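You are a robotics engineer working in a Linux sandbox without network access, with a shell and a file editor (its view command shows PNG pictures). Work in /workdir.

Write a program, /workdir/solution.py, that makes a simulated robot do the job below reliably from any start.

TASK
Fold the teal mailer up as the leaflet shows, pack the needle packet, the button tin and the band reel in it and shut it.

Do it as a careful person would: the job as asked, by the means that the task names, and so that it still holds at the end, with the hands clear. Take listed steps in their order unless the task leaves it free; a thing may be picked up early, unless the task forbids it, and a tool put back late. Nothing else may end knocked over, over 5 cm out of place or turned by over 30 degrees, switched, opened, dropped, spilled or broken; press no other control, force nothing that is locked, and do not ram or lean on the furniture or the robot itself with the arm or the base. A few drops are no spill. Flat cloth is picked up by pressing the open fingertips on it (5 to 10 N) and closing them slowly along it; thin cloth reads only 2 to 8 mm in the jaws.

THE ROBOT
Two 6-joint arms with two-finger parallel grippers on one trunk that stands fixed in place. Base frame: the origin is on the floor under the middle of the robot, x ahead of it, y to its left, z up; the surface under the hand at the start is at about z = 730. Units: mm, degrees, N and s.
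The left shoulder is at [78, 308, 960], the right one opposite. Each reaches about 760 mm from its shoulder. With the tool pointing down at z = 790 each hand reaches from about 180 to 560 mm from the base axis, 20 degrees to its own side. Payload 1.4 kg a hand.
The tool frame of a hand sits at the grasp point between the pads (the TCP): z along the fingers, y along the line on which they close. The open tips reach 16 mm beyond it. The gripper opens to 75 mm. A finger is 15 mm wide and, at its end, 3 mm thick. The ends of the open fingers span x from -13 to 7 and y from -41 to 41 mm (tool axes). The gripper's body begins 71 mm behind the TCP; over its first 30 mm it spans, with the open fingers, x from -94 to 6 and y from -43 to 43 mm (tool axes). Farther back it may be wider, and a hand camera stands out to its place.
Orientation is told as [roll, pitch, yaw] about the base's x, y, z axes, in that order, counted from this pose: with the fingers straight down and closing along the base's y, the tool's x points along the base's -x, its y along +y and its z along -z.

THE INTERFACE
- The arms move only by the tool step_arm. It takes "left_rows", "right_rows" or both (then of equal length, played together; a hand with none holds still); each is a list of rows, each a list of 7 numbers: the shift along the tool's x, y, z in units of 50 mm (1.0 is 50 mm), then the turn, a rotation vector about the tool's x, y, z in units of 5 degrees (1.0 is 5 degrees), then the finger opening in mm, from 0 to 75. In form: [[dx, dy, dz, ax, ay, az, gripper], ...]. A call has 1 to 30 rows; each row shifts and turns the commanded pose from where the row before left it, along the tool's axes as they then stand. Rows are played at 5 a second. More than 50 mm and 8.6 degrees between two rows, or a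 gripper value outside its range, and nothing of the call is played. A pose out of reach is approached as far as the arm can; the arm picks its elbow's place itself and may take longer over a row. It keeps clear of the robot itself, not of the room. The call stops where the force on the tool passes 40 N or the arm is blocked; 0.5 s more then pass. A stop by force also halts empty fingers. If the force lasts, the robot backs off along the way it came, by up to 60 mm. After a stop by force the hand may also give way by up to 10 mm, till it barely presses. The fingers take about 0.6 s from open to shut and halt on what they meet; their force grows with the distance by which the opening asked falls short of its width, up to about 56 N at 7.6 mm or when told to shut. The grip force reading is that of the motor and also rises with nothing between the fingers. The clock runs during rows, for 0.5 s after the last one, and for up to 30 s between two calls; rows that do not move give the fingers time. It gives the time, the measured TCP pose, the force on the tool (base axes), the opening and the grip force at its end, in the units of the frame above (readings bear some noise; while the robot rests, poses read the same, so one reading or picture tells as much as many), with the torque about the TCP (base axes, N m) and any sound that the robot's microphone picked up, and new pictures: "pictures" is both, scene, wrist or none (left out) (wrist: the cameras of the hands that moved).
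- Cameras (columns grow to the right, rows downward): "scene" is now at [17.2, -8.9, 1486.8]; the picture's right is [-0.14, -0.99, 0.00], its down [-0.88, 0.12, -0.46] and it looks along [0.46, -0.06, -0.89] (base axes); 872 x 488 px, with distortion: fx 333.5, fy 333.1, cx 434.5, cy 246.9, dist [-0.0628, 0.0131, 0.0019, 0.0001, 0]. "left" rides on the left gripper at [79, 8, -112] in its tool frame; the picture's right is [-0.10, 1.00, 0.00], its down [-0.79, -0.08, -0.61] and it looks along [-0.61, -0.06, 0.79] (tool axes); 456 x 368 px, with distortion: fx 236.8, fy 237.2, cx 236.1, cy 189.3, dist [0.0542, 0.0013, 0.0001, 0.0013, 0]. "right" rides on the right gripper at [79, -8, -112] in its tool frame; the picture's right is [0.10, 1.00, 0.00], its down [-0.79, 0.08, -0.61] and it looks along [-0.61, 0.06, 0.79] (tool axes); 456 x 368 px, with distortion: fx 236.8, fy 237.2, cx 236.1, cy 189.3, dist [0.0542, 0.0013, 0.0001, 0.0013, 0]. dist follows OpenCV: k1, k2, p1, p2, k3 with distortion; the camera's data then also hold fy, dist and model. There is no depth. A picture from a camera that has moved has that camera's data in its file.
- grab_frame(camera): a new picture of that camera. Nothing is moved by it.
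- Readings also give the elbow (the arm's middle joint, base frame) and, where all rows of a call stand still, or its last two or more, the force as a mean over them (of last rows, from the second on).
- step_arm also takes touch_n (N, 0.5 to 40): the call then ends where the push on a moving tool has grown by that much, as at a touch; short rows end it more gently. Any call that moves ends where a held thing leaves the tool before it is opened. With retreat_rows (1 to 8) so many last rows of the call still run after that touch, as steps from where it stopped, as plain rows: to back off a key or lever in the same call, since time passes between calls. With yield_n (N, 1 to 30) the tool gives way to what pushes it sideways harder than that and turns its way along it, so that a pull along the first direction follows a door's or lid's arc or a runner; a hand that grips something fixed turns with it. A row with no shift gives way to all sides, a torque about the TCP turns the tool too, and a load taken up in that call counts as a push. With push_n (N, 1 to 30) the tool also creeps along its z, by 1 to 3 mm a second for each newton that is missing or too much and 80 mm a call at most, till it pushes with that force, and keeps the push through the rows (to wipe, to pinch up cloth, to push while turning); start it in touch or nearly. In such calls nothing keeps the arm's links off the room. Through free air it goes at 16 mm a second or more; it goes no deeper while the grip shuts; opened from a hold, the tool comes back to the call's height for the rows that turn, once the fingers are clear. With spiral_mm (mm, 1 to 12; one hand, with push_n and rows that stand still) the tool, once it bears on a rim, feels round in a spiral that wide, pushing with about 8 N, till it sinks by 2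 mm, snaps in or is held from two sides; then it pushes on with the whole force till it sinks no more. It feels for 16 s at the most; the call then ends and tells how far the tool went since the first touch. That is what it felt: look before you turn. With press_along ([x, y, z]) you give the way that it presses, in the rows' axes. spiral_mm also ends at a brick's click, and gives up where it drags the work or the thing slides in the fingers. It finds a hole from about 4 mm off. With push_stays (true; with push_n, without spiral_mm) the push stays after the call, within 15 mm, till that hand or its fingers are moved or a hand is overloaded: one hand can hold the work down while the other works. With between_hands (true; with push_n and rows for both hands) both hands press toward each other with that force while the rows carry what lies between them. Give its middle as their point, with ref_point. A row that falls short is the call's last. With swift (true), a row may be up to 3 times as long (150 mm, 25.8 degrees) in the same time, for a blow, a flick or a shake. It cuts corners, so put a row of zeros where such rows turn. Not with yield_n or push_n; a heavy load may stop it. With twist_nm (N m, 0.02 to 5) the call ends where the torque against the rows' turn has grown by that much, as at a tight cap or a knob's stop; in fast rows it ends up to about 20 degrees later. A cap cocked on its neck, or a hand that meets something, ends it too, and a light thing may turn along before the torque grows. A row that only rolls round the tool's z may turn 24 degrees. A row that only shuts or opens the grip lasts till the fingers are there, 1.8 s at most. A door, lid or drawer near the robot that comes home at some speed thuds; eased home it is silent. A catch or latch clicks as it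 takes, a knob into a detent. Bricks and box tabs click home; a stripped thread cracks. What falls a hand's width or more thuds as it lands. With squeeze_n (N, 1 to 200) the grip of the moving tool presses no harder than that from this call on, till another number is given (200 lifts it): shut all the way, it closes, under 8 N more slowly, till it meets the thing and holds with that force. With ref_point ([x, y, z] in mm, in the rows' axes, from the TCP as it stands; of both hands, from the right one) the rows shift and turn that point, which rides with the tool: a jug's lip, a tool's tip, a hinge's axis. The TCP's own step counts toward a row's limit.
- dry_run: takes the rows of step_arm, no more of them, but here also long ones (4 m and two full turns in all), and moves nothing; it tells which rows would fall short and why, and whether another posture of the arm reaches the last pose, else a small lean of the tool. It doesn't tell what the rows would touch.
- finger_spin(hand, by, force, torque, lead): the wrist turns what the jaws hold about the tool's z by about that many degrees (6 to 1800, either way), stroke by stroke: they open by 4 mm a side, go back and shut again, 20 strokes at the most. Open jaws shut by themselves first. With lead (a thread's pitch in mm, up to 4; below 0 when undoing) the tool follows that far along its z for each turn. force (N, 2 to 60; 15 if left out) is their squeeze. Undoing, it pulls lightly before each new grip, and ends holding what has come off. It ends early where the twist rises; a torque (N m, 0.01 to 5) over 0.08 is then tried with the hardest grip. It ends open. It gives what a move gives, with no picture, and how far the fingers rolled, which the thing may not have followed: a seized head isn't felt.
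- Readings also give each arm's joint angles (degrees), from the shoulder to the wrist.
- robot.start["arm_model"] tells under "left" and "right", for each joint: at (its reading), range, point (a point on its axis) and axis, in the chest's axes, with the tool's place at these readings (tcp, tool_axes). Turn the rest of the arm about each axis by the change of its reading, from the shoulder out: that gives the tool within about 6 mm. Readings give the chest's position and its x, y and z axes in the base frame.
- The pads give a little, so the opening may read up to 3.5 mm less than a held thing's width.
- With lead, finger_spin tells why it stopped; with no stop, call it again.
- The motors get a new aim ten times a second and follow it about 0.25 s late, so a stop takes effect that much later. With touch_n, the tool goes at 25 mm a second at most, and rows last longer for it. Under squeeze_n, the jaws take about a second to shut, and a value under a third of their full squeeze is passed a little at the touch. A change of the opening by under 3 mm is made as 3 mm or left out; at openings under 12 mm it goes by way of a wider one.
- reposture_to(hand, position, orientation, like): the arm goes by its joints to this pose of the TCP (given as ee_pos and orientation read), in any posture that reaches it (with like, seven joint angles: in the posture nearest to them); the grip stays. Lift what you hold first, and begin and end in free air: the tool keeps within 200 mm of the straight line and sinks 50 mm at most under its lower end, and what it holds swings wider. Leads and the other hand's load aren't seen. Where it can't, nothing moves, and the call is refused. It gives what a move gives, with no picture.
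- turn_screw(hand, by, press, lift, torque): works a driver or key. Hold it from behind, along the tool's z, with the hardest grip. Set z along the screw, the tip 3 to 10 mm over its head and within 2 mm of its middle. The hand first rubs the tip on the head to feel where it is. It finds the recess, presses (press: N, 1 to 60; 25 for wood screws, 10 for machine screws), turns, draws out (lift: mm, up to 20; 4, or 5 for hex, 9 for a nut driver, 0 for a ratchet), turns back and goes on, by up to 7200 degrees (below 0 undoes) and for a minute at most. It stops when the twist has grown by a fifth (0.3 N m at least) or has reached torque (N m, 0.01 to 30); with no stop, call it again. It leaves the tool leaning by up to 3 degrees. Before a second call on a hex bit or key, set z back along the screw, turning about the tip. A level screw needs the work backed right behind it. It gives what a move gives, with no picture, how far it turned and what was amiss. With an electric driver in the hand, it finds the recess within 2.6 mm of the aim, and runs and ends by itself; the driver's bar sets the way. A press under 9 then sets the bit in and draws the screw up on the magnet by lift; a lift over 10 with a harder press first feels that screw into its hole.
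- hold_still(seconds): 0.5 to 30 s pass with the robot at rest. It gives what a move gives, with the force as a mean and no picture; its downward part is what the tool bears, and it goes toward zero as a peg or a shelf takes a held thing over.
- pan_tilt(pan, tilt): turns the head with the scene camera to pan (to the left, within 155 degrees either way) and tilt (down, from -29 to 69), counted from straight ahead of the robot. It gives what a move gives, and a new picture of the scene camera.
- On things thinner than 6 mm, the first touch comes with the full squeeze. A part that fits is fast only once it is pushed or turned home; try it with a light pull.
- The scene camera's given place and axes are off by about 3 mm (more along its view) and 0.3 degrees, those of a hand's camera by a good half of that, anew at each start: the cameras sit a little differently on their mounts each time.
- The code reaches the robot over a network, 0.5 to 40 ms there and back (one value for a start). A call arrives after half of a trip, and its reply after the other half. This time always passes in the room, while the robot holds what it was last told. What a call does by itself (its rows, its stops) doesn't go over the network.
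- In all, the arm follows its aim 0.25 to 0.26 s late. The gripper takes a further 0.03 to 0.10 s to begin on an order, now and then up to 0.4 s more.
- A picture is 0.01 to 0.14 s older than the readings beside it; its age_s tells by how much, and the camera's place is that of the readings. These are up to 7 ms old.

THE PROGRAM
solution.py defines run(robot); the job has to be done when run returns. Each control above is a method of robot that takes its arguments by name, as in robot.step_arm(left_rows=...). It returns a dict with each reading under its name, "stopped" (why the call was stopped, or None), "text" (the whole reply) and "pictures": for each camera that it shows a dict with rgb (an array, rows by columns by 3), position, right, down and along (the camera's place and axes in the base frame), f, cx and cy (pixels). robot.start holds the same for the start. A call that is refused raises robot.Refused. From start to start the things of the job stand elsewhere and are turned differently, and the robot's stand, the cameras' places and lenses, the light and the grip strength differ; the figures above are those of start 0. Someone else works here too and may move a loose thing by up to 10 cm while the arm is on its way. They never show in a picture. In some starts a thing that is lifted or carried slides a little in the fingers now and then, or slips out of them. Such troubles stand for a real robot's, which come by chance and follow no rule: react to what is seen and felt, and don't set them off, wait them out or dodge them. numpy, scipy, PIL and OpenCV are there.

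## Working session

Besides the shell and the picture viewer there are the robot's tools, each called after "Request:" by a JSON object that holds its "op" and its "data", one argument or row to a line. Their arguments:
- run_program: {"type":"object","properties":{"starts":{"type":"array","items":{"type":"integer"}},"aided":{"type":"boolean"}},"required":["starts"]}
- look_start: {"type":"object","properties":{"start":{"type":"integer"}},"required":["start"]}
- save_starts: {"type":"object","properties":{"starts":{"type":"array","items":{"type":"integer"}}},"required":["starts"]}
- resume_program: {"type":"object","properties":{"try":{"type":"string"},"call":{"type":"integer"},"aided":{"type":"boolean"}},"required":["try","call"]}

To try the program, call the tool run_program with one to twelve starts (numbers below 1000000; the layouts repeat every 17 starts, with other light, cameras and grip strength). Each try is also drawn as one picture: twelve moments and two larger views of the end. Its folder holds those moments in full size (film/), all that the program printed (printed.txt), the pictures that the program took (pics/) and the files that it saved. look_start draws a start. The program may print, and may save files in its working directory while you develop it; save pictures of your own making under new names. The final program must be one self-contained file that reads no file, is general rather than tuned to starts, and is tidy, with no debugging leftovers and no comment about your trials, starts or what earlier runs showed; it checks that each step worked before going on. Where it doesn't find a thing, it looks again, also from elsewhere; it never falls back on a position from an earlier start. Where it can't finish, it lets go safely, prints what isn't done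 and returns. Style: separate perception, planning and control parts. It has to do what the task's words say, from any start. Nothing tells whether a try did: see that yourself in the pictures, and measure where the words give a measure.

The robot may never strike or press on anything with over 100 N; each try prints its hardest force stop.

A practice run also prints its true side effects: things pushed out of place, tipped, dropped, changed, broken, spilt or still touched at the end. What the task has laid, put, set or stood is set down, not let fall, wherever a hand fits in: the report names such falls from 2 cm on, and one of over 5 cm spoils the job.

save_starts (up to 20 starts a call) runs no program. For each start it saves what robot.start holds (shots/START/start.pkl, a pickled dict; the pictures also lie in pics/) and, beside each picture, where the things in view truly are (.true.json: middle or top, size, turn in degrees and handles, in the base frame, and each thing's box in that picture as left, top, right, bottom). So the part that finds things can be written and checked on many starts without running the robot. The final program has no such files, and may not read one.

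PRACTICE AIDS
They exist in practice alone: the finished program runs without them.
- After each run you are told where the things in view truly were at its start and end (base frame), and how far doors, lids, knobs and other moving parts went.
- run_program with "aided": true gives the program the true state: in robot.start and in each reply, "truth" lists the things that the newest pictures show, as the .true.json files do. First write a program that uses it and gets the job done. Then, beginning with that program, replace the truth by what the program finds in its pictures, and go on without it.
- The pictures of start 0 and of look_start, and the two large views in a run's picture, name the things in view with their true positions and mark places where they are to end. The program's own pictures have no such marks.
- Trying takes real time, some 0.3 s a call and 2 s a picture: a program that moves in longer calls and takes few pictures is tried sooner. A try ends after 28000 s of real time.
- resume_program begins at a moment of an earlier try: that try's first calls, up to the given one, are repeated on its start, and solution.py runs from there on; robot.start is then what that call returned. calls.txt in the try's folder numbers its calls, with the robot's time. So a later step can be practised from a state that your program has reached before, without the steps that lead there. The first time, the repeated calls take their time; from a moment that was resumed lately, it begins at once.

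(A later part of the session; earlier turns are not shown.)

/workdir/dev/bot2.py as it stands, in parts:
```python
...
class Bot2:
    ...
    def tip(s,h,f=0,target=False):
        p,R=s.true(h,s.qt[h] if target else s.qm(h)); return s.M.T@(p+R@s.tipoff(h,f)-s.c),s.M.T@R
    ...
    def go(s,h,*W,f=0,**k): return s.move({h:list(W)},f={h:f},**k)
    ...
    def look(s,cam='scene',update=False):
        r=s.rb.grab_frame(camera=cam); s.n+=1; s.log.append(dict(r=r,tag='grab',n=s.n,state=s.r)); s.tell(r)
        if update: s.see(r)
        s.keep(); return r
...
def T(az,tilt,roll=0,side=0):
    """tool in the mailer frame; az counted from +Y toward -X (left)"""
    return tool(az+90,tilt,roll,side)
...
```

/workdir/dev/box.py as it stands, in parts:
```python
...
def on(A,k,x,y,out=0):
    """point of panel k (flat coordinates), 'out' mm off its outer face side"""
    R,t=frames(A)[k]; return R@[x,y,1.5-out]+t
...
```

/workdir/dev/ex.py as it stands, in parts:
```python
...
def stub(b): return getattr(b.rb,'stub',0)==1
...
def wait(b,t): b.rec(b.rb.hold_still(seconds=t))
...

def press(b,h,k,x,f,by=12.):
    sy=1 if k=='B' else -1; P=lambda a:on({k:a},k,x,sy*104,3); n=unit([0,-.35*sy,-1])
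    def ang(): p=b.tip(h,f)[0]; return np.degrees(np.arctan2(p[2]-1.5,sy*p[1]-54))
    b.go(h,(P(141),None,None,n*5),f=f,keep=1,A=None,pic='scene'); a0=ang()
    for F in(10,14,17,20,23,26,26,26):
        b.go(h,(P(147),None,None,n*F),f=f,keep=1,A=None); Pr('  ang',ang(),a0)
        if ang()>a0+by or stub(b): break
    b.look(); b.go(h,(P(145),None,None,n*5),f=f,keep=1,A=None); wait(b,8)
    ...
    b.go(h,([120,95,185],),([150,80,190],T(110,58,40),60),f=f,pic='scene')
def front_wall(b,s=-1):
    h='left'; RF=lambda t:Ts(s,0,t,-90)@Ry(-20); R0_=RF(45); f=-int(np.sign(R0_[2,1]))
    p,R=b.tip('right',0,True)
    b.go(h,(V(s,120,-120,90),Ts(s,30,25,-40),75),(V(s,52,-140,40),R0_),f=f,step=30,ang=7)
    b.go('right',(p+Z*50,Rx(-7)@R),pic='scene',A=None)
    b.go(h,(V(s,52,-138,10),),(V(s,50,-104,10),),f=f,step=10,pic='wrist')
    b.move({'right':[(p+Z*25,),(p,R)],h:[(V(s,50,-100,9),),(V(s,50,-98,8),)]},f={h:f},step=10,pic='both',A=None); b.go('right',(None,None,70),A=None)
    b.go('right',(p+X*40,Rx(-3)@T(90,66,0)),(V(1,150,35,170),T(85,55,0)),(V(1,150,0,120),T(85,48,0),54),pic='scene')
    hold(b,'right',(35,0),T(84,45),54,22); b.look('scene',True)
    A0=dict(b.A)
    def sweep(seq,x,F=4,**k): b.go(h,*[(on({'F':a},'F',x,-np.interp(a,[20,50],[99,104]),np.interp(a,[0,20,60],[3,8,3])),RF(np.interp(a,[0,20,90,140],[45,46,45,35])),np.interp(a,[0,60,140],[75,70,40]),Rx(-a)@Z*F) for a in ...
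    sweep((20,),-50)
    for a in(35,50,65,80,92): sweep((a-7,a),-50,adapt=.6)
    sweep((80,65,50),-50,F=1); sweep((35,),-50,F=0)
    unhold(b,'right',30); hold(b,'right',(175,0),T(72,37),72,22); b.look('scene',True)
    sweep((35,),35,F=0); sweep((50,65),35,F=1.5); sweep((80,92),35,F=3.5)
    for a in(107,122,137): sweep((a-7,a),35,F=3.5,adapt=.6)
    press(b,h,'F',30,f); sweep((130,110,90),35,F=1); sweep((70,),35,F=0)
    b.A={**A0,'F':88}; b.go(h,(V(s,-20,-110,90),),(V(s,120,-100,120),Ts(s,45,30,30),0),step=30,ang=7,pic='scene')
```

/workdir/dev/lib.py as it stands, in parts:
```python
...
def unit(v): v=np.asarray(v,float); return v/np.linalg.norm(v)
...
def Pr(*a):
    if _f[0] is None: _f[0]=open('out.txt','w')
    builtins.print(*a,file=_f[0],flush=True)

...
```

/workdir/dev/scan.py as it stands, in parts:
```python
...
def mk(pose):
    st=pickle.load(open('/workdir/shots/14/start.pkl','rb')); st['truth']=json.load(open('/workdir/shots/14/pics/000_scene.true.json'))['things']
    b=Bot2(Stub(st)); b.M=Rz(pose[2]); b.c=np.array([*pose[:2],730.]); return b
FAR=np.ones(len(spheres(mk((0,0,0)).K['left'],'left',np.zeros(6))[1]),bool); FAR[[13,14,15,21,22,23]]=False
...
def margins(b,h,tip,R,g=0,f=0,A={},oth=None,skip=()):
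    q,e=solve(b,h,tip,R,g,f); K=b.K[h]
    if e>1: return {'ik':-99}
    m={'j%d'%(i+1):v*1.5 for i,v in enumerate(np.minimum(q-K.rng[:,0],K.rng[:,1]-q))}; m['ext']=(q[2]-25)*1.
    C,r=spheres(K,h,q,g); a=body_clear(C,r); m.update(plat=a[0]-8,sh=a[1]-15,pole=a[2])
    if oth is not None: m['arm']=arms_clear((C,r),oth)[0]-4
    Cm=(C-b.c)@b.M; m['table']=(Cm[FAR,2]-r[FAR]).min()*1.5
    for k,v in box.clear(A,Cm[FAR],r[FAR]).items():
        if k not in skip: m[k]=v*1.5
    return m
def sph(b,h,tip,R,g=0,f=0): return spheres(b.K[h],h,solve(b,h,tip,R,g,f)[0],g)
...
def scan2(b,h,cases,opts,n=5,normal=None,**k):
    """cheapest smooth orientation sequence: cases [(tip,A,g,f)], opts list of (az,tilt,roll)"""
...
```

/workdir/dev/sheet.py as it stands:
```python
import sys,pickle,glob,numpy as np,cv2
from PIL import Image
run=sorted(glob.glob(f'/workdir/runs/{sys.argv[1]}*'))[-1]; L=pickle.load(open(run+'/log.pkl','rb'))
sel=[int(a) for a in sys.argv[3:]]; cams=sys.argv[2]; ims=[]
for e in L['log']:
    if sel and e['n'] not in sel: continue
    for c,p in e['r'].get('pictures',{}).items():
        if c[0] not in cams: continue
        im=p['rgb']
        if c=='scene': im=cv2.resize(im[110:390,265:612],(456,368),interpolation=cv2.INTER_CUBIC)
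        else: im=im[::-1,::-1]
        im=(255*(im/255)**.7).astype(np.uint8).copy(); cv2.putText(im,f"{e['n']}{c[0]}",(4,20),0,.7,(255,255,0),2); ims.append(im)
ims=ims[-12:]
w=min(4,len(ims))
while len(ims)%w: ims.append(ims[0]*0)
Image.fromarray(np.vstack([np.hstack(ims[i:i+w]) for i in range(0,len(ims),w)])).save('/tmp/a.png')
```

```bash
cd /workdir; cat > dev/brief.py <<'E'
import sys,glob,re
run=sorted(glob.glob(f'/workdir/runs/{sys.argv[1]}*'))[-1]; a,z=(int(sys.argv[2]),int(sys.argv[3])) if len(sys.argv)>2 else (0,9999)
n=0; last=''; prev={}
for l in open(run+'/out.txt'):
    l=l.rstrip()
    if l.startswith('#'): n=int(l[1:].split()[0]); last=re.sub(r'\s+',' ',re.sub(r'(-?\d+\.\d*)',lambda m:str(round(float(m[1]))),l)).replace('[ ','[').replace(' ]',']').replace('tip ',''); continue
    d=dict(re.findall(r'(\w+)=(-?\d+)',l)); 
    if l.startswith('      ['):
        ch=' '.join(f'{k}={v}' for k,v in d.items() if abs(int(v)-int(prev.get(k,0)))>1); prev.update({k:v for k,v in d.items() if abs(int(v)-int(prev.get(k,0)))>1})
        if a<=n<=z: print(last,'|',re.sub(r'\s+',' ',l.split('tilt')[0]).strip(),ch); last='  '
    elif a<=n<=z: print(l[:170])
E
python3 dev/brief.py 045
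```

```text
#43 r [33 -6 81] err [6 -17 6] F [-2 0 -4] o 50 | [0. 0. 1.] 1.0 B=133 Lid=3 Tk=-139
#44 r [19 14 46] err [4 -10 4] F [-2 -1 -7] o 50 | [0. 0. 1.] 1.0 B=137 lbe=-2 Lid=1 rbe=-2 Tk=-72
#45 r [20 12 44] err [5 -7 6] F [-5 -1 -11] o 50 | [0. 0. 1.] 1.0 B=139 lbe=-4 rbe=-4
#46 r [20 11 41] err [4 -6 6] F [-5 -1 -14] o 50 | [0. 0. 1.] 1.0 B=141 lbe=-8 rbe=-8
  ang 142.4991586938414 137.15256639047146
  ang 145.9096950966557 137.15256639047146
  ang 148.34283329306146 137.15256639047146
  ang 150.96589922836668 137.15256639047146
#50 r [23 3 30] err [8 -10 -2] F [-2 -5 -24] o 49 | [0. 0. 1.] 1.0 B=151 lbe=-36 rbe=-36
#54 r [55 87 166] err [0 0 -2] F [1 0 1] o 50 | [-0.3 -1.4 2. ] 1.0 B=96 lbe=-25 rbe=-25 Tk=-56
#55 r [151 82 192] err [1 2 2] F [-2 0 -1] o 59 | [-0.3 -1.4 2. ] 1.0 B=91
#57 l [-181 -19 99] err [-1 1 -1] F [0 0 -1] o 70 | [-0.3 -1.4 2. ] 1.0 
#60 r [50 68 196] err [-6 2 11] F [-3 1 -3] o 2 | [-6.1 26.5 2. ] 1.0 B=94 Lid=4 Tk=-10
#62 r [-51 181 195] err [1 -2 12] F [-2 0 -2] o 2 | [-57.9 84.3 2. ] 31.0 B=82 Lid=2 Tk=-5
   | [-57.9 84.3 2. ] 31.0 
#65 r [56 81 234] err [0 -1 1] F [-2 2 0] o 2 | [ 7.6 34.9 28. ] 0.0 Tk=-25
#66 l [-50 -104 9] err [0 0 -1] F [0 1 -2] o 73 | [ 7.6 34.9 28. ] 0.0 
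#67 l [-50 -98 6] err [0 0 -2] F [1 2 -3] o 73 | [-0.3 38. 2. ] 0.0 B=95 Tk=-18
#69 r [150 0 120] err [0 0 0] F [0 0 -1] o 54 | [-0.3 38. 1. ] 0.0 B=91
#71 r [42 -7 -2] err [7 -7 -6] F [-2 0 -23] o 54 | [-0.3 38. 1. ] 0.0 
#73 l [-37 -79 32] err [13 20 22] F [2 4 -5] o 73 | [0. 0. 1.] 0.0 
#74 l [-44 -82 39] err [6 14 15] F [1 2 -2] o 73 | [0. 0. 1.] 0.0 
#75 l [-50 -83 42] err [0 6 5] F [0 0 0] o 73 | [0. 0. 1.] 0.0 
#76 l [-52 -75 45] err [-2 3 0] F [0 -1 1] o 67 | [0. 0. 1.] 0.0 
#77 l [-52 -67 46] err [-2 -2 -5] F [0 2 -2] o 64 | [0. 0. 1.] 0.0 
#78 l [-54 -60 45] err [-4 -5 -7] F [1 3 -4] o 58 | [0. 0. 1.] 0.0 
#79 l [-48 -82 44] err [2 7 6] F [0 0 0] o 71 | [0. 0. 1.] 0.0 
#80 l [-51 -96 22] err [-1 0 -2] F [0 0 1] o 71 | [0. 0. 1.] 0.0 
#83 r [179 -7 -1] err [4 -7 -6] F [0 0 -22] o 72 | [0. 0. 2.] 0.0 
#85 l [36 -96 24] err [1 0 0] F [-1 -1 1] o 71 | [0. 0. 2.] 0.0 Tk=-28
#86 l [36 -69 52] err [1 9 7] F [0 0 0] o 68 | [0. 0. 2.] 0.0 
#87 l [34 -37 66] err [-1 18 15] F [0 1 -2] o 58 | [0. 0. 2.] 0.0 
#88 l [33 -40 50] err [-2 2 -1] F [1 2 -3] o 52 | [0. 0. 2.] 0.0 
#89 l [31 -34 39] err [-4 -4 -7] F [0 0 -2] o 46 | [0. 0. 2.] 0.0 
#90 l [32 -26 30] err [-3 -7 -8] F [0 0 -1] o 40 | [0. 0. 2.] 0.0 
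#91 l [21 -36 14] err [-9 -20 -22] F [0 1 -3] o 40 | [0. 0. 2.] 0.0 
  ang 170.29545158687338 145.32172813456617
#92 l [16 -40 4] err [-14 -26 -27] F [1 3 -7] o 40 | [0. 0. 2.] 0.0 
#96 l [35 -52 53] err [0 5 1] F [-1 -2 4] o 58 | [0. 0. 2.] 0.0 
#97 l [36 -73 45] err [1 1 -3] F [-1 -2 3] o 66 | [0. 0. 2.] 0.0 
#98 l [-119 -101 120] err [1 -1 0] F [-1 -1 4] o 0 | [0. 0. 2.] 0.0 
#99 r [176 1 75] err [0 1 0] F [1 0 1] o 72 | [0. 1. 2.] 0.0 
#103 r [34 -56 26] err [-1 1 0] F [0 0 -1] o 0 | [0. 0. 2.] 0.0 
#106 r [56 -151 2] err [24 -22 -24] F [0 0 -2] o 0 | [0. 0. 2.] 0.0 
   | [0. 0. 2.] 0.0 
#110 l [-107 -20 40] err [5 5 6] F [-1 -1 1] o 0 | [0. 0. 2.] 0.0 
#111 l [-86 -22 29] err [2 -6 0] F [0 0 0] o 0 | [0. 0. 2.] 0.0 
#112 l [-65 -36 22] err [-2 -8 -2] F [1 0 0] o 0 | [0. 0. 2.] 0.0 
#114 l [-107 -22 23] err [0 -1 -2] F [-1 0 1] o 0 | [0. 0. 2.] 0.0 
#115 l [-186 -30 68] err [1 1 1] F [-2 -1 3] o 0 | [0. 0. 2.] 0.0 
^^^^^^^^^^^^^^^^^^
  File "/workdir/dev/bot2.py", line 105, in go
    def go(s,h,*W,f=0,**k): return s.move({h:list(W)},f={h:f},**k)
                                   ~~~~~~^^^^^^^^^^^^^^^^^^^^^^^^^
  File "/workdir/dev/bot2.py", line 52, in move
    q=s.inv(h,pi,Ri,q); Q[h].append((q,gi,F0+(F1-F0)*i/n,Ri@s.tipoff(h,ff,gi)))
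  File "/workdir/dev/bot2.py", line 27, in inv
    if e>1 or (q<K.rng[:,0]+2).any() or (q>K.rng[:,1]-2).any(): raise ValueError(f'unreachable {h} {p} {q} {e}')
                                                                ^^^^^^^^^^^^^^^^^^^^^^^^^^^^^^^^^^^^^^^^^^^^^^^^
ValueError: unreachable left [537.9 201.7 820.1] [-2.6 78.8 28.6 85.4 45.4 14.7] 23.34657898646236
```

```bash
cd /workdir; python3 dev/sheet.py 045 s 43 44 54 55
```

```text
(no output)
```

View /tmp/a.png

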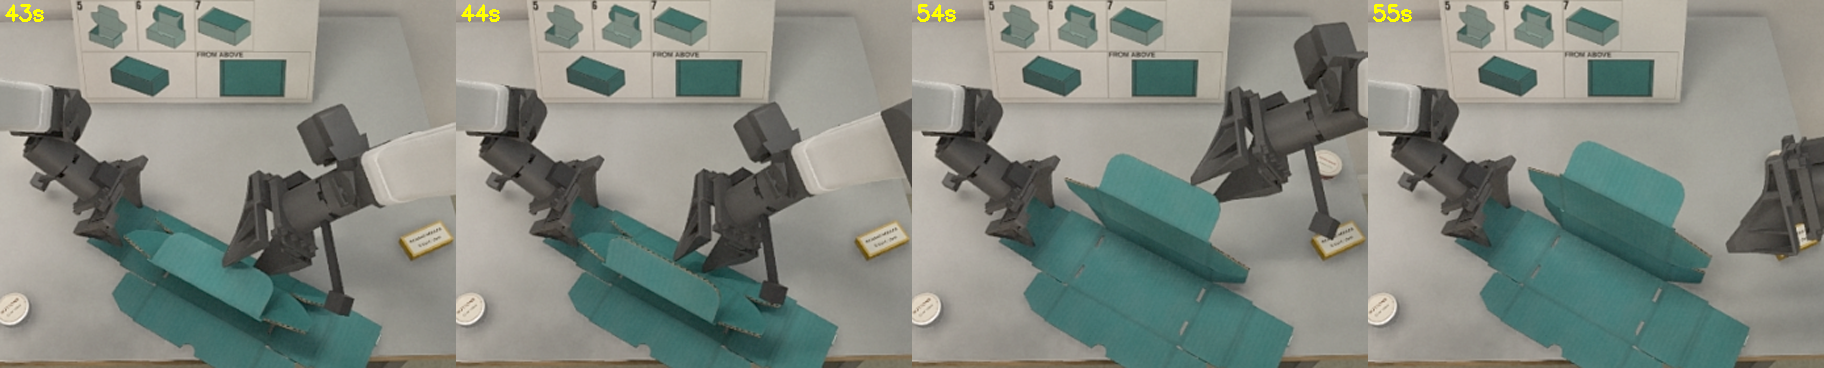

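```bash
cd /workdir/dev; python3 - <<'E'
s=open('scan.py').read()
s=s.replace("    Cm=(C-b.c)@b.M; m['table']","    FAR=np.ones(len(r),bool); FAR[([13,14,15] if f<1 or g<8 else [])+([21,22,23] if f>-1 or g<8 else [])]=False\n    Cm=(C-b.c)@b.M; m['table']")
open('scan.py','w').write(s)
E
python3 - <<'E'
from scan import *
b=mk((335,-5,-121))
oth=sph(b,'left',[-178,0,3],T(-80,45),72)
cs=[(30,175,55),(55,170,55),(80,150,55),(100,130,50),(115,90,30),(130,52,15),(148,52,15)]
for g in(0,):
  cases=[(on({'B':a},'B',x,54+r,4),{'B':a},g,0) for a,r,x in cs]
  nor=[on({'B':a},'B',0,100,1)-on({'B':a},'B',0,100,0) for a,r,x in cs]
  opts=list(itertools.product((90,105,120,135,150),(25,40,55,65,75),(0,30,60,90)))
  scan2(b,'right',cases,opts,n=3,normal=nor,oth=oth)
E
```

```text
200 [((120, 75, 90), 3, 'Tk'), ((120, 75, 90), 10, 'Tk'), ((135, 65, 90), 25, 'Tk'), ((135, 65, 90), 35, 'j5'), ((135, 65, 90), 35, 'j5'), ((135, 65, 90), 35, 'j5'), ((135, 65, 90), 31, 'B')]
201 [((120, 75, 90), 3, 'Tk'), ((120, 75, 90), 10, 'Tk'), ((135, 65, 90), 25, 'Tk'), ((135, 55, 90), 34, 'Lid'), ((135, 55, 90), 42, 'Lid'), ((135, 55, 90), 43, 'B'), ((135, 55, 90), 38, 'B')]
202 [((120, 75, 90), 3, 'Tk'), ((120, 75, 90), 10, 'Tk'), ((135, 65, 90), 25, 'Tk'), ((135, 65, 90), 35, 'j5'), ((135, 65, 90), 35, 'j5'), ((135, 65, 90), 35, 'j5'), ((150, 65, 90), 36, 'B')]
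```

```bash
cd /workdir/dev; python3 - <<'E'
from scan import *
b=mk((335,-5,-121))
oth=sph(b,'left',[-178,0,3],T(-80,45),72)
for cs in ([(70,100,100,22),(70,100,30,18),(70,100,10,4),(100,100,0,4),(118,75,-5,4),(130,52,-10,4),(148,52,-10,4)],[(70,52,100,25),(70,52,0,18),(70,52,-25,4),(100,52,-25,4),(130,52,-25,4),(148,52,-25,4)]):
  cases=[(on({'B':a},'B',x,54+r,o),{'B':a},0,0) for a,r,x,o in cs]
  nor=[on({'B':a},'B',0,100,1)-on({'B':a},'B',0,100,0) for a,r,x,o in cs]
  opts=list(itertools.product((120,135,150,165),(40,55,65,75),(30,60,90)))
  scan2(b,'right',cases,opts,n=3,normal=nor,oth=oth)
E
```

```text
6 [((135, 65, 90), 34, 'j4'), ((135, 65, 90), 35, 'j5'), ((135, 75, 90), 20, 'j5'), ((135, 65, 90), 33, 'rw'), ((135, 65, 90), 35, 'j5'), ((135, 65, 90), 36, 'j5'), ((135, 65, 90), 31, 'B')]
6 [((135, 65, 60), 35, 'j4'), ((135, 65, 60), 34, 'Lid'), ((135, 75, 60), 20, 'j5'), ((135, 65, 60), 33, 'Lid'), ((135, 65, 60), 36, 'j5'), ((135, 65, 60), 36, 'j5'), ((135, 65, 60), 34, 'rbe')]
6 [((135, 65, 90), 34, 'j4'), ((135, 65, 90), 35, 'j5'), ((135, 75, 90), 20, 'j5'), ((135, 65, 90), 33, 'rw'), ((135, 55, 90), 43, 'Lid'), ((135, 55, 90), 43, 'B'), ((135, 55, 90), 38, 'B')]
7 [((135, 65, 60), 38, 'j5'), ((135, 65, 60), 34, 'Lid'), ((135, 75, 60), 20, 'j5'), ((135, 65, 60), 33, 'Lid'), ((135, 65, 60), 37, 'j5'), ((135, 65, 60), 34, 'rbe')]
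8 [((135, 65, 60), 38, 'j5'), ((135, 65, 60), 34, 'Lid'), ((135, 75, 60), 20, 'j5'), ((135, 65, 60), 33, 'Lid'), ((135, 55, 60), 44, 'Lid'), ((135, 55, 60), 41, 'B')]
9 [((135, 65, 60), 38, 'j5'), ((135, 65, 60), 34, 'Lid'), ((135, 75, 60), 20, 'j5'), ((150, 65, 60), 33, 'j4'), ((150, 65, 60), 35, 'j5'), ((150, 65, 60), 35, 'j5')]
```

```bash
cd /workdir/dev; python3 - <<'E'
s=open('ex.py').read()
a=s.index('def press(b'); z=s.index('def front_wall')
s=s[:a]+'''def press(b,h,k,x,f,to=146.5):
    sy=1 if k=='B' else -1; P=lambda a:on({k:a},k,x,sy*104,3); n=unit([0,-.35*sy,-1])
    def ang(): p=b.tip(h,f)[0]; return np.degrees(np.arctan2(p[2]-1.5,sy*p[1]-54))
    b.go(h,(P(141),None,None,n*5),f=f,keep=1,A=None,pic='scene'); Pr('  ang',ang())
    for F in(10,14,17,20,23,26,26,26):
        b.go(h,(P(147),None,None,n*F),f=f,keep=1,A=None); Pr('  ang',ang())
        if ang()>to or stub(b): break
    b.look(); b.go(h,(P(145),None,None,n*5),f=f,keep=1,A=None); wait(b,8)
def back_over(b,h='right'):
    f=-1
    def P(a): return on({'B':a},'B',55,np.interp(a,[90,140],[230,224]),2)
    def R(a): return T(np.interp(a,[0,45,90,143],[90,90,120,120]),np.interp(a,[0,15,45,100,143],[45,55,58,55,40]),np.interp(a,[0,45,100,143],[90,55,40,55]))
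    def sweep(seq): b.go(h,*[(P(a),R(a),60,Z*0) for a in seq],f=f,step=25,ang=12,pic='scene',A=None)
    sweep((120,130,140)); wait(b,5); sweep((130,120,110,100,90,76)); b.A={'B':76}
    b.go(h,(P(76)+X*100,),f=f)
    R=T(135,67,70); P=lambda a,o=4,x=-20:on({'B':a},'B',x,106,o)
    b.go(h,(P(70,25,150)+Z*50,R,0),(P(70,25,100),),(P(70,15),),step=25,ang=7)
    def sweep(seq,F=0,**k): b.go(h,*[(P(a),R,0,(P(a,0)-P(a,1))*F) for a in seq],step=25,ang=7,pic='scene',A=lambda u:{'B':np.interp(u,[0,1],[seq[0],seq[-1]])},**k)
    sweep([75,85,95],1.5); sweep([105,115],2.5,adapt=.6); sweep([125,135],3,adapt=.6)
    press(b,h,'B',-20,0)
    sweep([135,120,105,90,75]); b.A={'B':88}
    b.go(h,(P(70,25,100),),(P(70,25,150)+Z*50,),([160,80,190],T(110,58,40),60),step=25,ang=7,pic='scene')
'''+s[z:]
open('ex.py','w').write(s)
E
cd ..; python3 dev/stub.py 027:42 | head -12
```

```text
  ang 170.82484468267683
  ang -157.80523354560844
   near before 56 8 {'r:B': (8, 3), 'r:Lid': (8, 3)}
   near before 75 3 {'l:F': (2, 0)}
   near before 76 2 {'l:F': (6, 0)}
   near before 80 2 {'r:F': (-1, 1), 'r:rfe': (4, 1)}
   near before 81 5 {'l:F': (6, 2)}
   near before 82 1 {'l:F': (8, 0)}
   near before 83 17 {'l:F': (8, 16)}
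   near before 84 5 {'l:F': (8, 4)}
   near before 85 20 {'l:F': (8, 19)}
  ang 119.55980954479108
```

Request:
{"op": "resume_program", "data": {
  "try": "027_start14",
  "call": 42,
  "aided": true
}}

```text
start 14: the program ran to its end; ended at 344 s after 129 calls; force stops 0; side effects: parcel front is still touched; picture: runs/046_start14/film.png
truly, at the start (base frame, mm): teal mailer middle [373.0, -12.0, 731.0], turned -94.0 degrees; needle packet middle [395.0, -305.0, 738.0], turned -67.0 degrees; teal mailer inside top [377.0, -13.0, 733.0], turned -94.0 degrees; button tin middle [302.0, 300.0, 738.0], turned -44.0 degrees; band reel middle [483.0, -226.0, 738.0], turned -127.0 degrees; teal mailer left front ear middle [298.0, 108.0, 731.0], turned to -0.0 degrees (shut 90.0, open 0.0); teal mailer left outer wall middle [382.0, 112.0, 731.0], turned to -0.0 degrees (shut 90.0, open 0.0); teal mailer front wall middle [288.0, -6.0, 731.0], turned to 0.0 degrees (shut 90.0, open 0.0); teal mailer left wall top middle [385.0, 147.0, 731.0], turned to 0.0 degrees (shut 90.0, open 0.0); teal mailer left inner wall middle [388.0, 181.0, 731.0], turned to 0.0 degrees (shut 90.0, open 0.0); teal mailer left back ear middle [465.0, 95.0, 731.0], turned to 0.0 degrees (shut 90.0, open 0.0); teal mailer back wall middle [458.0, -19.0, 731.0], turned to -0.0 degrees (shut 90.0, open 0.0); teal mailer right front ear middle [280.0, -119.0, 731.0], turned to -0.0 degrees (shut 90.0, open 0.0); teal mailer right outer wall middle [363.0, -137.0, 731.0], turned to -0.0 degrees (shut 90.0, open 0.0); teal mailer left lid wing middle [550.0, 79.0, 731.0], turned to 0.0 degrees (shut 90.0, open 0.0); teal mailer lid middle [542.0, -26.0, 731.0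], turned to -0.0 degrees (shut 90.0, open 0.0)
truly, at the end (base frame, mm): teal mailer middle [410.0, -1.0, 732.0], turned -90.0 degrees; needle packet middle [403.0, -317.0, 738.0], turned -67.0 degrees; button tin middle [302.0, 300.0, 738.0], turned -44.0 degrees; band reel middle [544.0, -326.0, 738.0], turned -123.0 degrees; teal mailer front wall middle [355.0, -1.0, 763.0], turned to 89.7 degrees (shut 90.0, open 0.0); teal mailer left front ear middle [379.0, 90.0, 762.0], turned to 88.6 degrees (shut 90.0, open 0.0); teal mailer right inner wall middle [409.0, -110.0, 805.0], turned to 61.4 degrees (shut 90.0, open 0.0); teal mailer right front ear middle [379.0, -91.0, 762.0], turned to 87.6 degrees (shut 90.0, open 0.0); teal mailer right wall top middle [409.0, -135.0, 783.0], turned to 32.9 degrees (shut 90.0, open 0.0); teal mailer right outer wall middle [410.0, -114.0, 756.0], turned to 50.1 degrees (shut 90.0, open 0.0); teal mailer left outer wall middle [410.0, 124.0, 732.0], turned to 0.7 degrees (shut 90.0, open 0.0); teal mailer right back ear middle [450.0, -95.0, 767.0], turned to 78.2 degrees (shut 90.0, open 0.0); teal mailer back wall middle [473.0, -1.0, 762.0], turned to 73.2 degrees (shut 90.0, open 0.0); teal mailer left back ear middle [466.0, 112.0, 762.0], turned to 16.1 degrees (shut 90.0, open 0.0); teal mailer left wall top middle [410.0, 159.0, 732.0], turned to 1.2 degrees (shut 90.0, open 0.0); teal mailer right lid wing middle [498.0, -106.0, 842.0], turned to 0.0 degrees (shut 90.0, open 0.0)
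truly, parts that move: teal mailer left front ear turns from 90 (shut) to 0 (open) degrees: -0 at the start, -24.1 to 149.9 on the way, 88.6 at the end; teal mailer left outer wall turns from 90 (shut) to 0 (open) degrees: -0 at the start, -0.6 to 6.1 on the way, 0.7 at the end; teal mailer front wall turns from 90 (shut) to 0 (open) degrees: 0 at the start, 0 to 147.6 on the way, 89.7 at the end; teal mailer left wall top turns from 90 (shut) to 0 (open) degrees: 0 at the start, -0.9 to 2.6 on the way, 1.2 at the end; teal mailer left inner wall turns from 90 (shut) to 0 (open) degrees: 0 at the start, 0 to 2.1 on the way, 2.1 at the end; teal mailer left back ear turns from 90 (shut) to 0 (open) degrees: 0 at the start, -13.8 to 34.6 on the way, 16.1 at the end; teal mailer back wall turns from 90 (shut) to 0 (open) degrees: -0 at the start, -0 to 143 on the way, 73.2 at the end; teal mailer right front ear turns from 90 (shut) to 0 (open) degrees: -0 at the start, -24.1 to 147.9 on the way, 87.6 at the end
```

```bash
cd /workdir; python3 dev/brief.py 046
```

```text
#43 r [53 -71 115] err [-2 4 3] F [-2 -2 -5] o 61 | [0. 0. 2.] 1.0 B=135 Lid=8
#45 r [55 98 171] err [0 -1 -1] F [0 1 0] o 61 | [0. 0. 2.] 1.0 B=77 Lid=1
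#48 r [-18 52 52] err [2 -2 -2] F [-1 -2 -1] o 0 | [0. 0. 2.] 1.0 B=97
#49 r [-18 34 48] err [2 -1 -2] F [-3 -2 -2] o 0 | [0. 0. 2.] 1.0 B=117
#50 r [-18 21 40] err [2 1 -1] F [-2 -3 -2] o 0 | [0. 0. 2.] 1.0 B=135
#51 r [-18 20 36] err [2 3 1] F [-4 -3 -6] o 0 | [0. 0. 1.] 1.0 B=137 lbe=-2 rbe=-2
  ang 134.10146165803914
  ang 138.87713443272418
  ang 141.30912624407725
  ang 146.17367088210457
  ang 149.43201655726367
#55 r [-22 30 16] err [-2 16 -15] F [-1 -9 -16] o 0 | [ 0.2 -2.2 1. ] 0.0 B=143 lbe=-14 rbe=-14
#59 r [-19 71 50] err [1 -1 -1] F [0 1 1] o 0 | [ 0.3 -4.5 2. ] 0.0 B=82 lbe=-1 rbe=-1
#60 r [160 81 192] err [0 1 2] F [-2 0 -2] o 60 | [ 0.3 -4.5 2. ] 0.0 
#62 l [-179 -20 100] err [1 0 0] F [0 0 1] o 70 | [ 0.3 -4.5 2. ] 0.0 
#65 r [56 68 184] err [0 1 -1] F [-1 0 0] o 2 | [-0.3 -1.4 2. ] -1.0 B=85
#67 r [-55 188 183] err [0 2 0] F [-2 0 0] o 2 | [-57.2 83.5 4. ] 30.0 B=78
   | [-57.2 83.5 4. ] 30.0 
#70 r [54 89 229] err [1 1 -4] F [-1 1 1] o 2 | [ 1.3 -17. 50. ] 0.0 B=71 Tk=-2
#71 l [-50 -105 8] err [0 -1 -2] F [1 2 -4] o 73 | [ 1.3 -17. 50. ] 0.0 
#72 l [-51 -100 4] err [-1 -2 -4] F [1 2 -2] o 73 | [-0.9 -5. 11. ] 0.0 B=87
#74 r [150 0 120] err [0 0 0] F [0 0 -1] o 54 | [-0.9 -5. 11. ] 0.0 B=79
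#76 r [40 -5 -1] err [5 -5 -6] F [-1 0 -23] o 54 | [-0.9 -5. 1. ] 0.0 F=21
#78 l [-51 -98 8] err [-1 1 -1] F [-1 -2 7] o 73 | [0. 0. 1.] 0.0 F=23
#79 l [-52 -92 26] err [-2 4 2] F [0 0 4] o 73 | [0. 0. 1.] 0.0 F=37
#80 l [-52 -90 34] err [-2 0 -3] F [0 0 5] o 71 | [0. 0. 1.] 0.0 F=45
#81 l [-52 -86 39] err [-2 -8 -7] F [0 3 3] o 68 | [0. 0. 1.] 0.0 F=51
#82 l [-52 -73 44] err [-2 -7 -6] F [0 6 -1] o 63 | [0. 0. 1.] 0.0 F=69
#83 l [-52 -59 48] err [-2 -4 -3] F [1 7 -2] o 58 | [0. 0. 1.] 0.0 F=87
#84 l [-51 -89 38] err [-1 1 1] F [0 0 2] o 72 | [0. 0. 1.] 0.0 F=51
#85 l [-53 -98 22] err [-3 -1 -2] F [0 -1 2] o 72 | [0. 0. 1.] 0.0 F=42
#88 r [180 -8 0] err [5 -8 -5] F [-1 0 -24] o 72 | [0. 0. 2.] 0.0 
#90 l [35 -97 24] err [0 0 0] F [0 0 0] o 72 | [0. 0. 2.] 0.0 
#91 l [37 -81 45] err [2 -3 -1] F [-1 1 0] o 69 | [0. 0. 7.] 0.0 F=57 ri=2 ro=-2
#92 l [35 -59 48] err [0 -4 -3] F [0 4 -2] o 58 | [-0. 1. 2.] 0.0 F=86
#93 l [35 -46 47] err [0 -4 -3] F [0 5 -2] o 53 | [-0. 1. 2.] -1.0 F=102
#94 l [34 -31 45] err [-1 -1 -1] F [0 5 -4] o 47 | [-0. 1. 1.] -1.0 F=120
#95 l [34 -19 38] err [-1 0 1] F [1 4 -5] o 40 | [-0. 2. 1.] -1.0 F=135
#96 l [33 -18 36] err [3 -1 1] F [0 4 -8] o 40 | [-0. 2. 1.] -1.0 F=138 lfe=-3 rfe=-3
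  ang 135.6886492994145
  ang 140.44840123914193
  ang 143.0480299635397
  ang 145.95354643547498
  ang 147.82320093624978
#100 l [31 -14 27] err [1 0 -4] F [0 7 -19] o 40 | [-0. 2. 1.] -1.0 F=148 lfe=-24 rfe=-24
#104 l [34 -54 52] err [-1 3 0] F [-1 -2 3] o 58 | [-0. 2. 2.] -1.0 F=93 lfe=-10 rfe=-10
#105 l [35 -74 47] err [0 0 -1] F [-1 -2 3] o 66 | [-0. 2. 2.] -1.0 F=86
#106 l [-120 -99 121] err [0 1 1] F [-1 -1 3] o 0 | [-0. 2. 2.] -1.0 
#107 r [176 2 76] err [1 2 1] F [1 0 1] o 72 | [-0. 2. 2.] -1.0 
#111 r [36 -56 26] err [1 1 0] F [-1 0 -2] o 2 | [ 0. -1. 2.] -1.0 F=89
#114 r [42 -79 24] err [3 0 -2] F [-1 0 -10] o 2 | [ 1.3 -25. 2. ] 3.0 B=77
   | [ 1.3 -25. 2. ] 3.0 
#118 l [-111 -22 35] err [2 2 2] F [0 0 1] o 0 | [0. 0. 1.] 0.0 lfe=71
#119 l [-89 -18 28] err [0 -1 -2] F [1 -1 0] o 0 | [0. 0. 1.] 0.0 lfe=105
#120 l [-65 -31 25] err [-2 -4 0] F [2 -1 -1] o 0 | [0. 0. 1.] 0.0 lfe=149
#122 l [-107 -21 23] err [0 0 -2] F [-1 0 1] o 0 | [0. 0. 1.] 0.0 lfe=89
#123 l [-187 -31 67] err [0 0 0] F [-1 -1 2] o 0 | [0. 0. 1.] 0.0 
#126 l [-117 40 38] err [-4 16 4] F [3 -3 -1] o 0 | [0. 0. 2.] 0.0 B=94 lbe=34
#127 l [-105 46 33] err [-16 29 4] F [8 -4 -3] o 0 | [-0. -1. 2.] 0.0 
#128 l [-82 51 26] err [-18 24 2] F [12 -3 -4] o 0 | [ 8. -8. 1.] -2.0 F=92
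#130 l [-108 32 27] err [-1 12 3] F [-2 -3 1] o 0 | [ 3. -16. 2.] 2.0 lbe=25
#131 l [-188 10 66] err [0 -1 -1] F [-1 -1 1] o 0 | [ 3. -16. 2.] 2.0 B=82 lbe=16
#139 l [-37 -56 24] err [-2 -1 -2] F [0 0 -8] o 2 | [-0. -2. 1.] 0.0 B=79 F=90
   | [-0. -2. 1.] 0.0 
#143 r [112 -26 35] err [-1 -1 1] F [0 0 2] o 0 | [0. 0. 1.] 0.0 rfe=59
#144 r [90 -18 28] err [1 -1 -1] F [-3 0 -1] o 0 | [0. 0. 2.] 0.0 rfe=98
#145 r [65 -30 24] err [1 -2 0] F [-2 -1 0] o 0 | [0. 0. 2.] 0.0 rfe=147
#147 r [106 -22 26] err [-1 -1 1] F [1 0 1] o 0 | [0. 0. 2.] 0.0 rfe=88
#148 r [188 -32 68] err [1 0 0] F [0 0 1] o 0 | [0. 0. 2.] 0.0 
#151 r [114 23 33] err [1 -2 -1] F [-3 0 -1] o 0 | [0. 0. 2.] 0.0 B=93 rbe=59
#152 r [88 18 31] err [0 1 2] F [-3 1 -2] o 0 | [0. 0. 2.] 0.0 B=81 rbe=96
#153 r [64 29 25] err [1 2 1] F [-3 2 -1] o 0 | [0. 0. 1.] 0.0 B=73 rbe=131
#155 r [107 23 25] err [0 2 0] F [1 0 1] o 0 | [0. 0. 2.] 0.0 rbe=78
#156 r [188 10 68] err [0 -1 0] F [1 1 1] o 0 | [0. 0. 2.] 0.0 
#160 r [204 -6 16] err [2 -1 0] F [-2 1 -1] o 0 | [-3. -3. 27.] 0.0 F=87 lo=6 lt=3
#161 r [200 -6 39] err [2 -1 -1] F [-1 0 0] o 0 | [-1. 2. 2.] 0.0 F=90 lt=1 ri=8 ro=17 rt=8
#162 r [119 -5 92] err [0 0 5] F [-3 1 -2] o 0 | [-1. 2. 2.] 0.0 rbe=82 ri=6 ro=70
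#163 r [93 -7 89] err [-3 -2 2] F [-3 1 -3] o 0 | [-1. 2. 2.] 0.0 rbe=88 ri=4 ro=87 rt=5
#164 r [74 -8 82] err [-6 -3 0] F [-2 1 -5] o 20 | [-1. 2. 1.] 0.0 rbe=93 rfe=90 ri=12 ro=90 rt=39
#165 r [71 -7 68] err [0 -2 0] F [0 2 -10] o 28 | [-1. 2. 1.] 0.0 rbe=97 ri=32 rt=67
#166 r [73 -5 60] err [6 0 0] F [2 2 -8] o 33 | [-1. 2. 1.] 0.0 rbe=93 ri=70 rt=58
#167 r [68 -2 50] err [6 3 2] F [2 2 -8] o 36 | [-1. 2. 1.] 0.0 rbe=89 ri=88 ro=88 rt=53
#168 r [64 2 39] err [-1 7 5] F [1 3 -8] o 36 | [-1. 2. 1.] 0.0 ri=98 rt=48
#169 r [67 2 38] err [-6 7 8] F [1 4 -11] o 27 | [-1. 2. 1.] 0.0 ri=103
#170 r [85 2 37] err [-4 7 11] F [-1 4 -10] o 13 | [-1. 2. 1.] 0.0 ri=121 ro=90
#171 r [91 -37 95] err [1 -2 0] F [0 0 0] o 36 | [0. 2. 2.] 0.0 rbe=78 rfe=88 ri=61 ro=50 rt=33
```

```bash
cd /workdir; ls; ls dev runs | head -100; cat solution.py
```

```text
dev
pics
runs
shots
solution.py
start0
dev:
__pycache__
bot2.py
box.py
brief.py
cam.py
coll.py
ex.py
fit0.py
fit1.py
lib.py
outl.py
scan.py
sheet.py
stub.py
top.py

runs:
002_start14
003_start0
004_start14
004_start31
005_start14
006_start14
007_start14
008_start14
009_start14
010_start14
011_start14
012_start14
013_start14
014_start14
015_start14
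016_start14
017_start14
018_start14
019_start14
020_start14
021_start14
022_start14
023_start14
024_start14
025_start14
026_start14
027_start14
028_start14
029_start14
030_start14
031_start14
032_start14
033_start14
034_start14
035_start14
036_start14
037_start14
038_start14
039_start14
040_start14
041_start14
042_start14
043_start14
044_start14
045_start14
046_start14
import sys; sys.path.insert(0,'/workdir/dev')
from ex import *
def main(b):
    b.A={'B':104}
    back_over(b)
    unhold(b,'left'); b.go('left',([-180,-20,100],T(-70,30))); b.look('scene',True)
    carry(b,(437,0),-90,86)
    front_wall(b)
    unhold(b,'right',70); b.look('scene',True)
    pinch(b,1,goal=(410,0,-90)); ear(b,-1,-1); ear(b,-1,1); unpinch(b,1); b.A['F']=88
    b.go('right',(V(1,190,-70,90),Ts(1,60,35,60),0),step=30,ang=7); b.go('left',(V(-1,170,-50,110),Ts(-1,80,32,40),40),step=30,ang=7)
    pinch(b,-1); ear(b,1,-1); ear(b,1,1)
    b.go('right',([210,20,100],T(50,40,30,20),0),step=30,ang=7)
    flap_up(b,1)
    flap_sweep(b,1,[45,55,65,75]); flap_roll(b,1)
run=runner(main,('027_start14',42))
```

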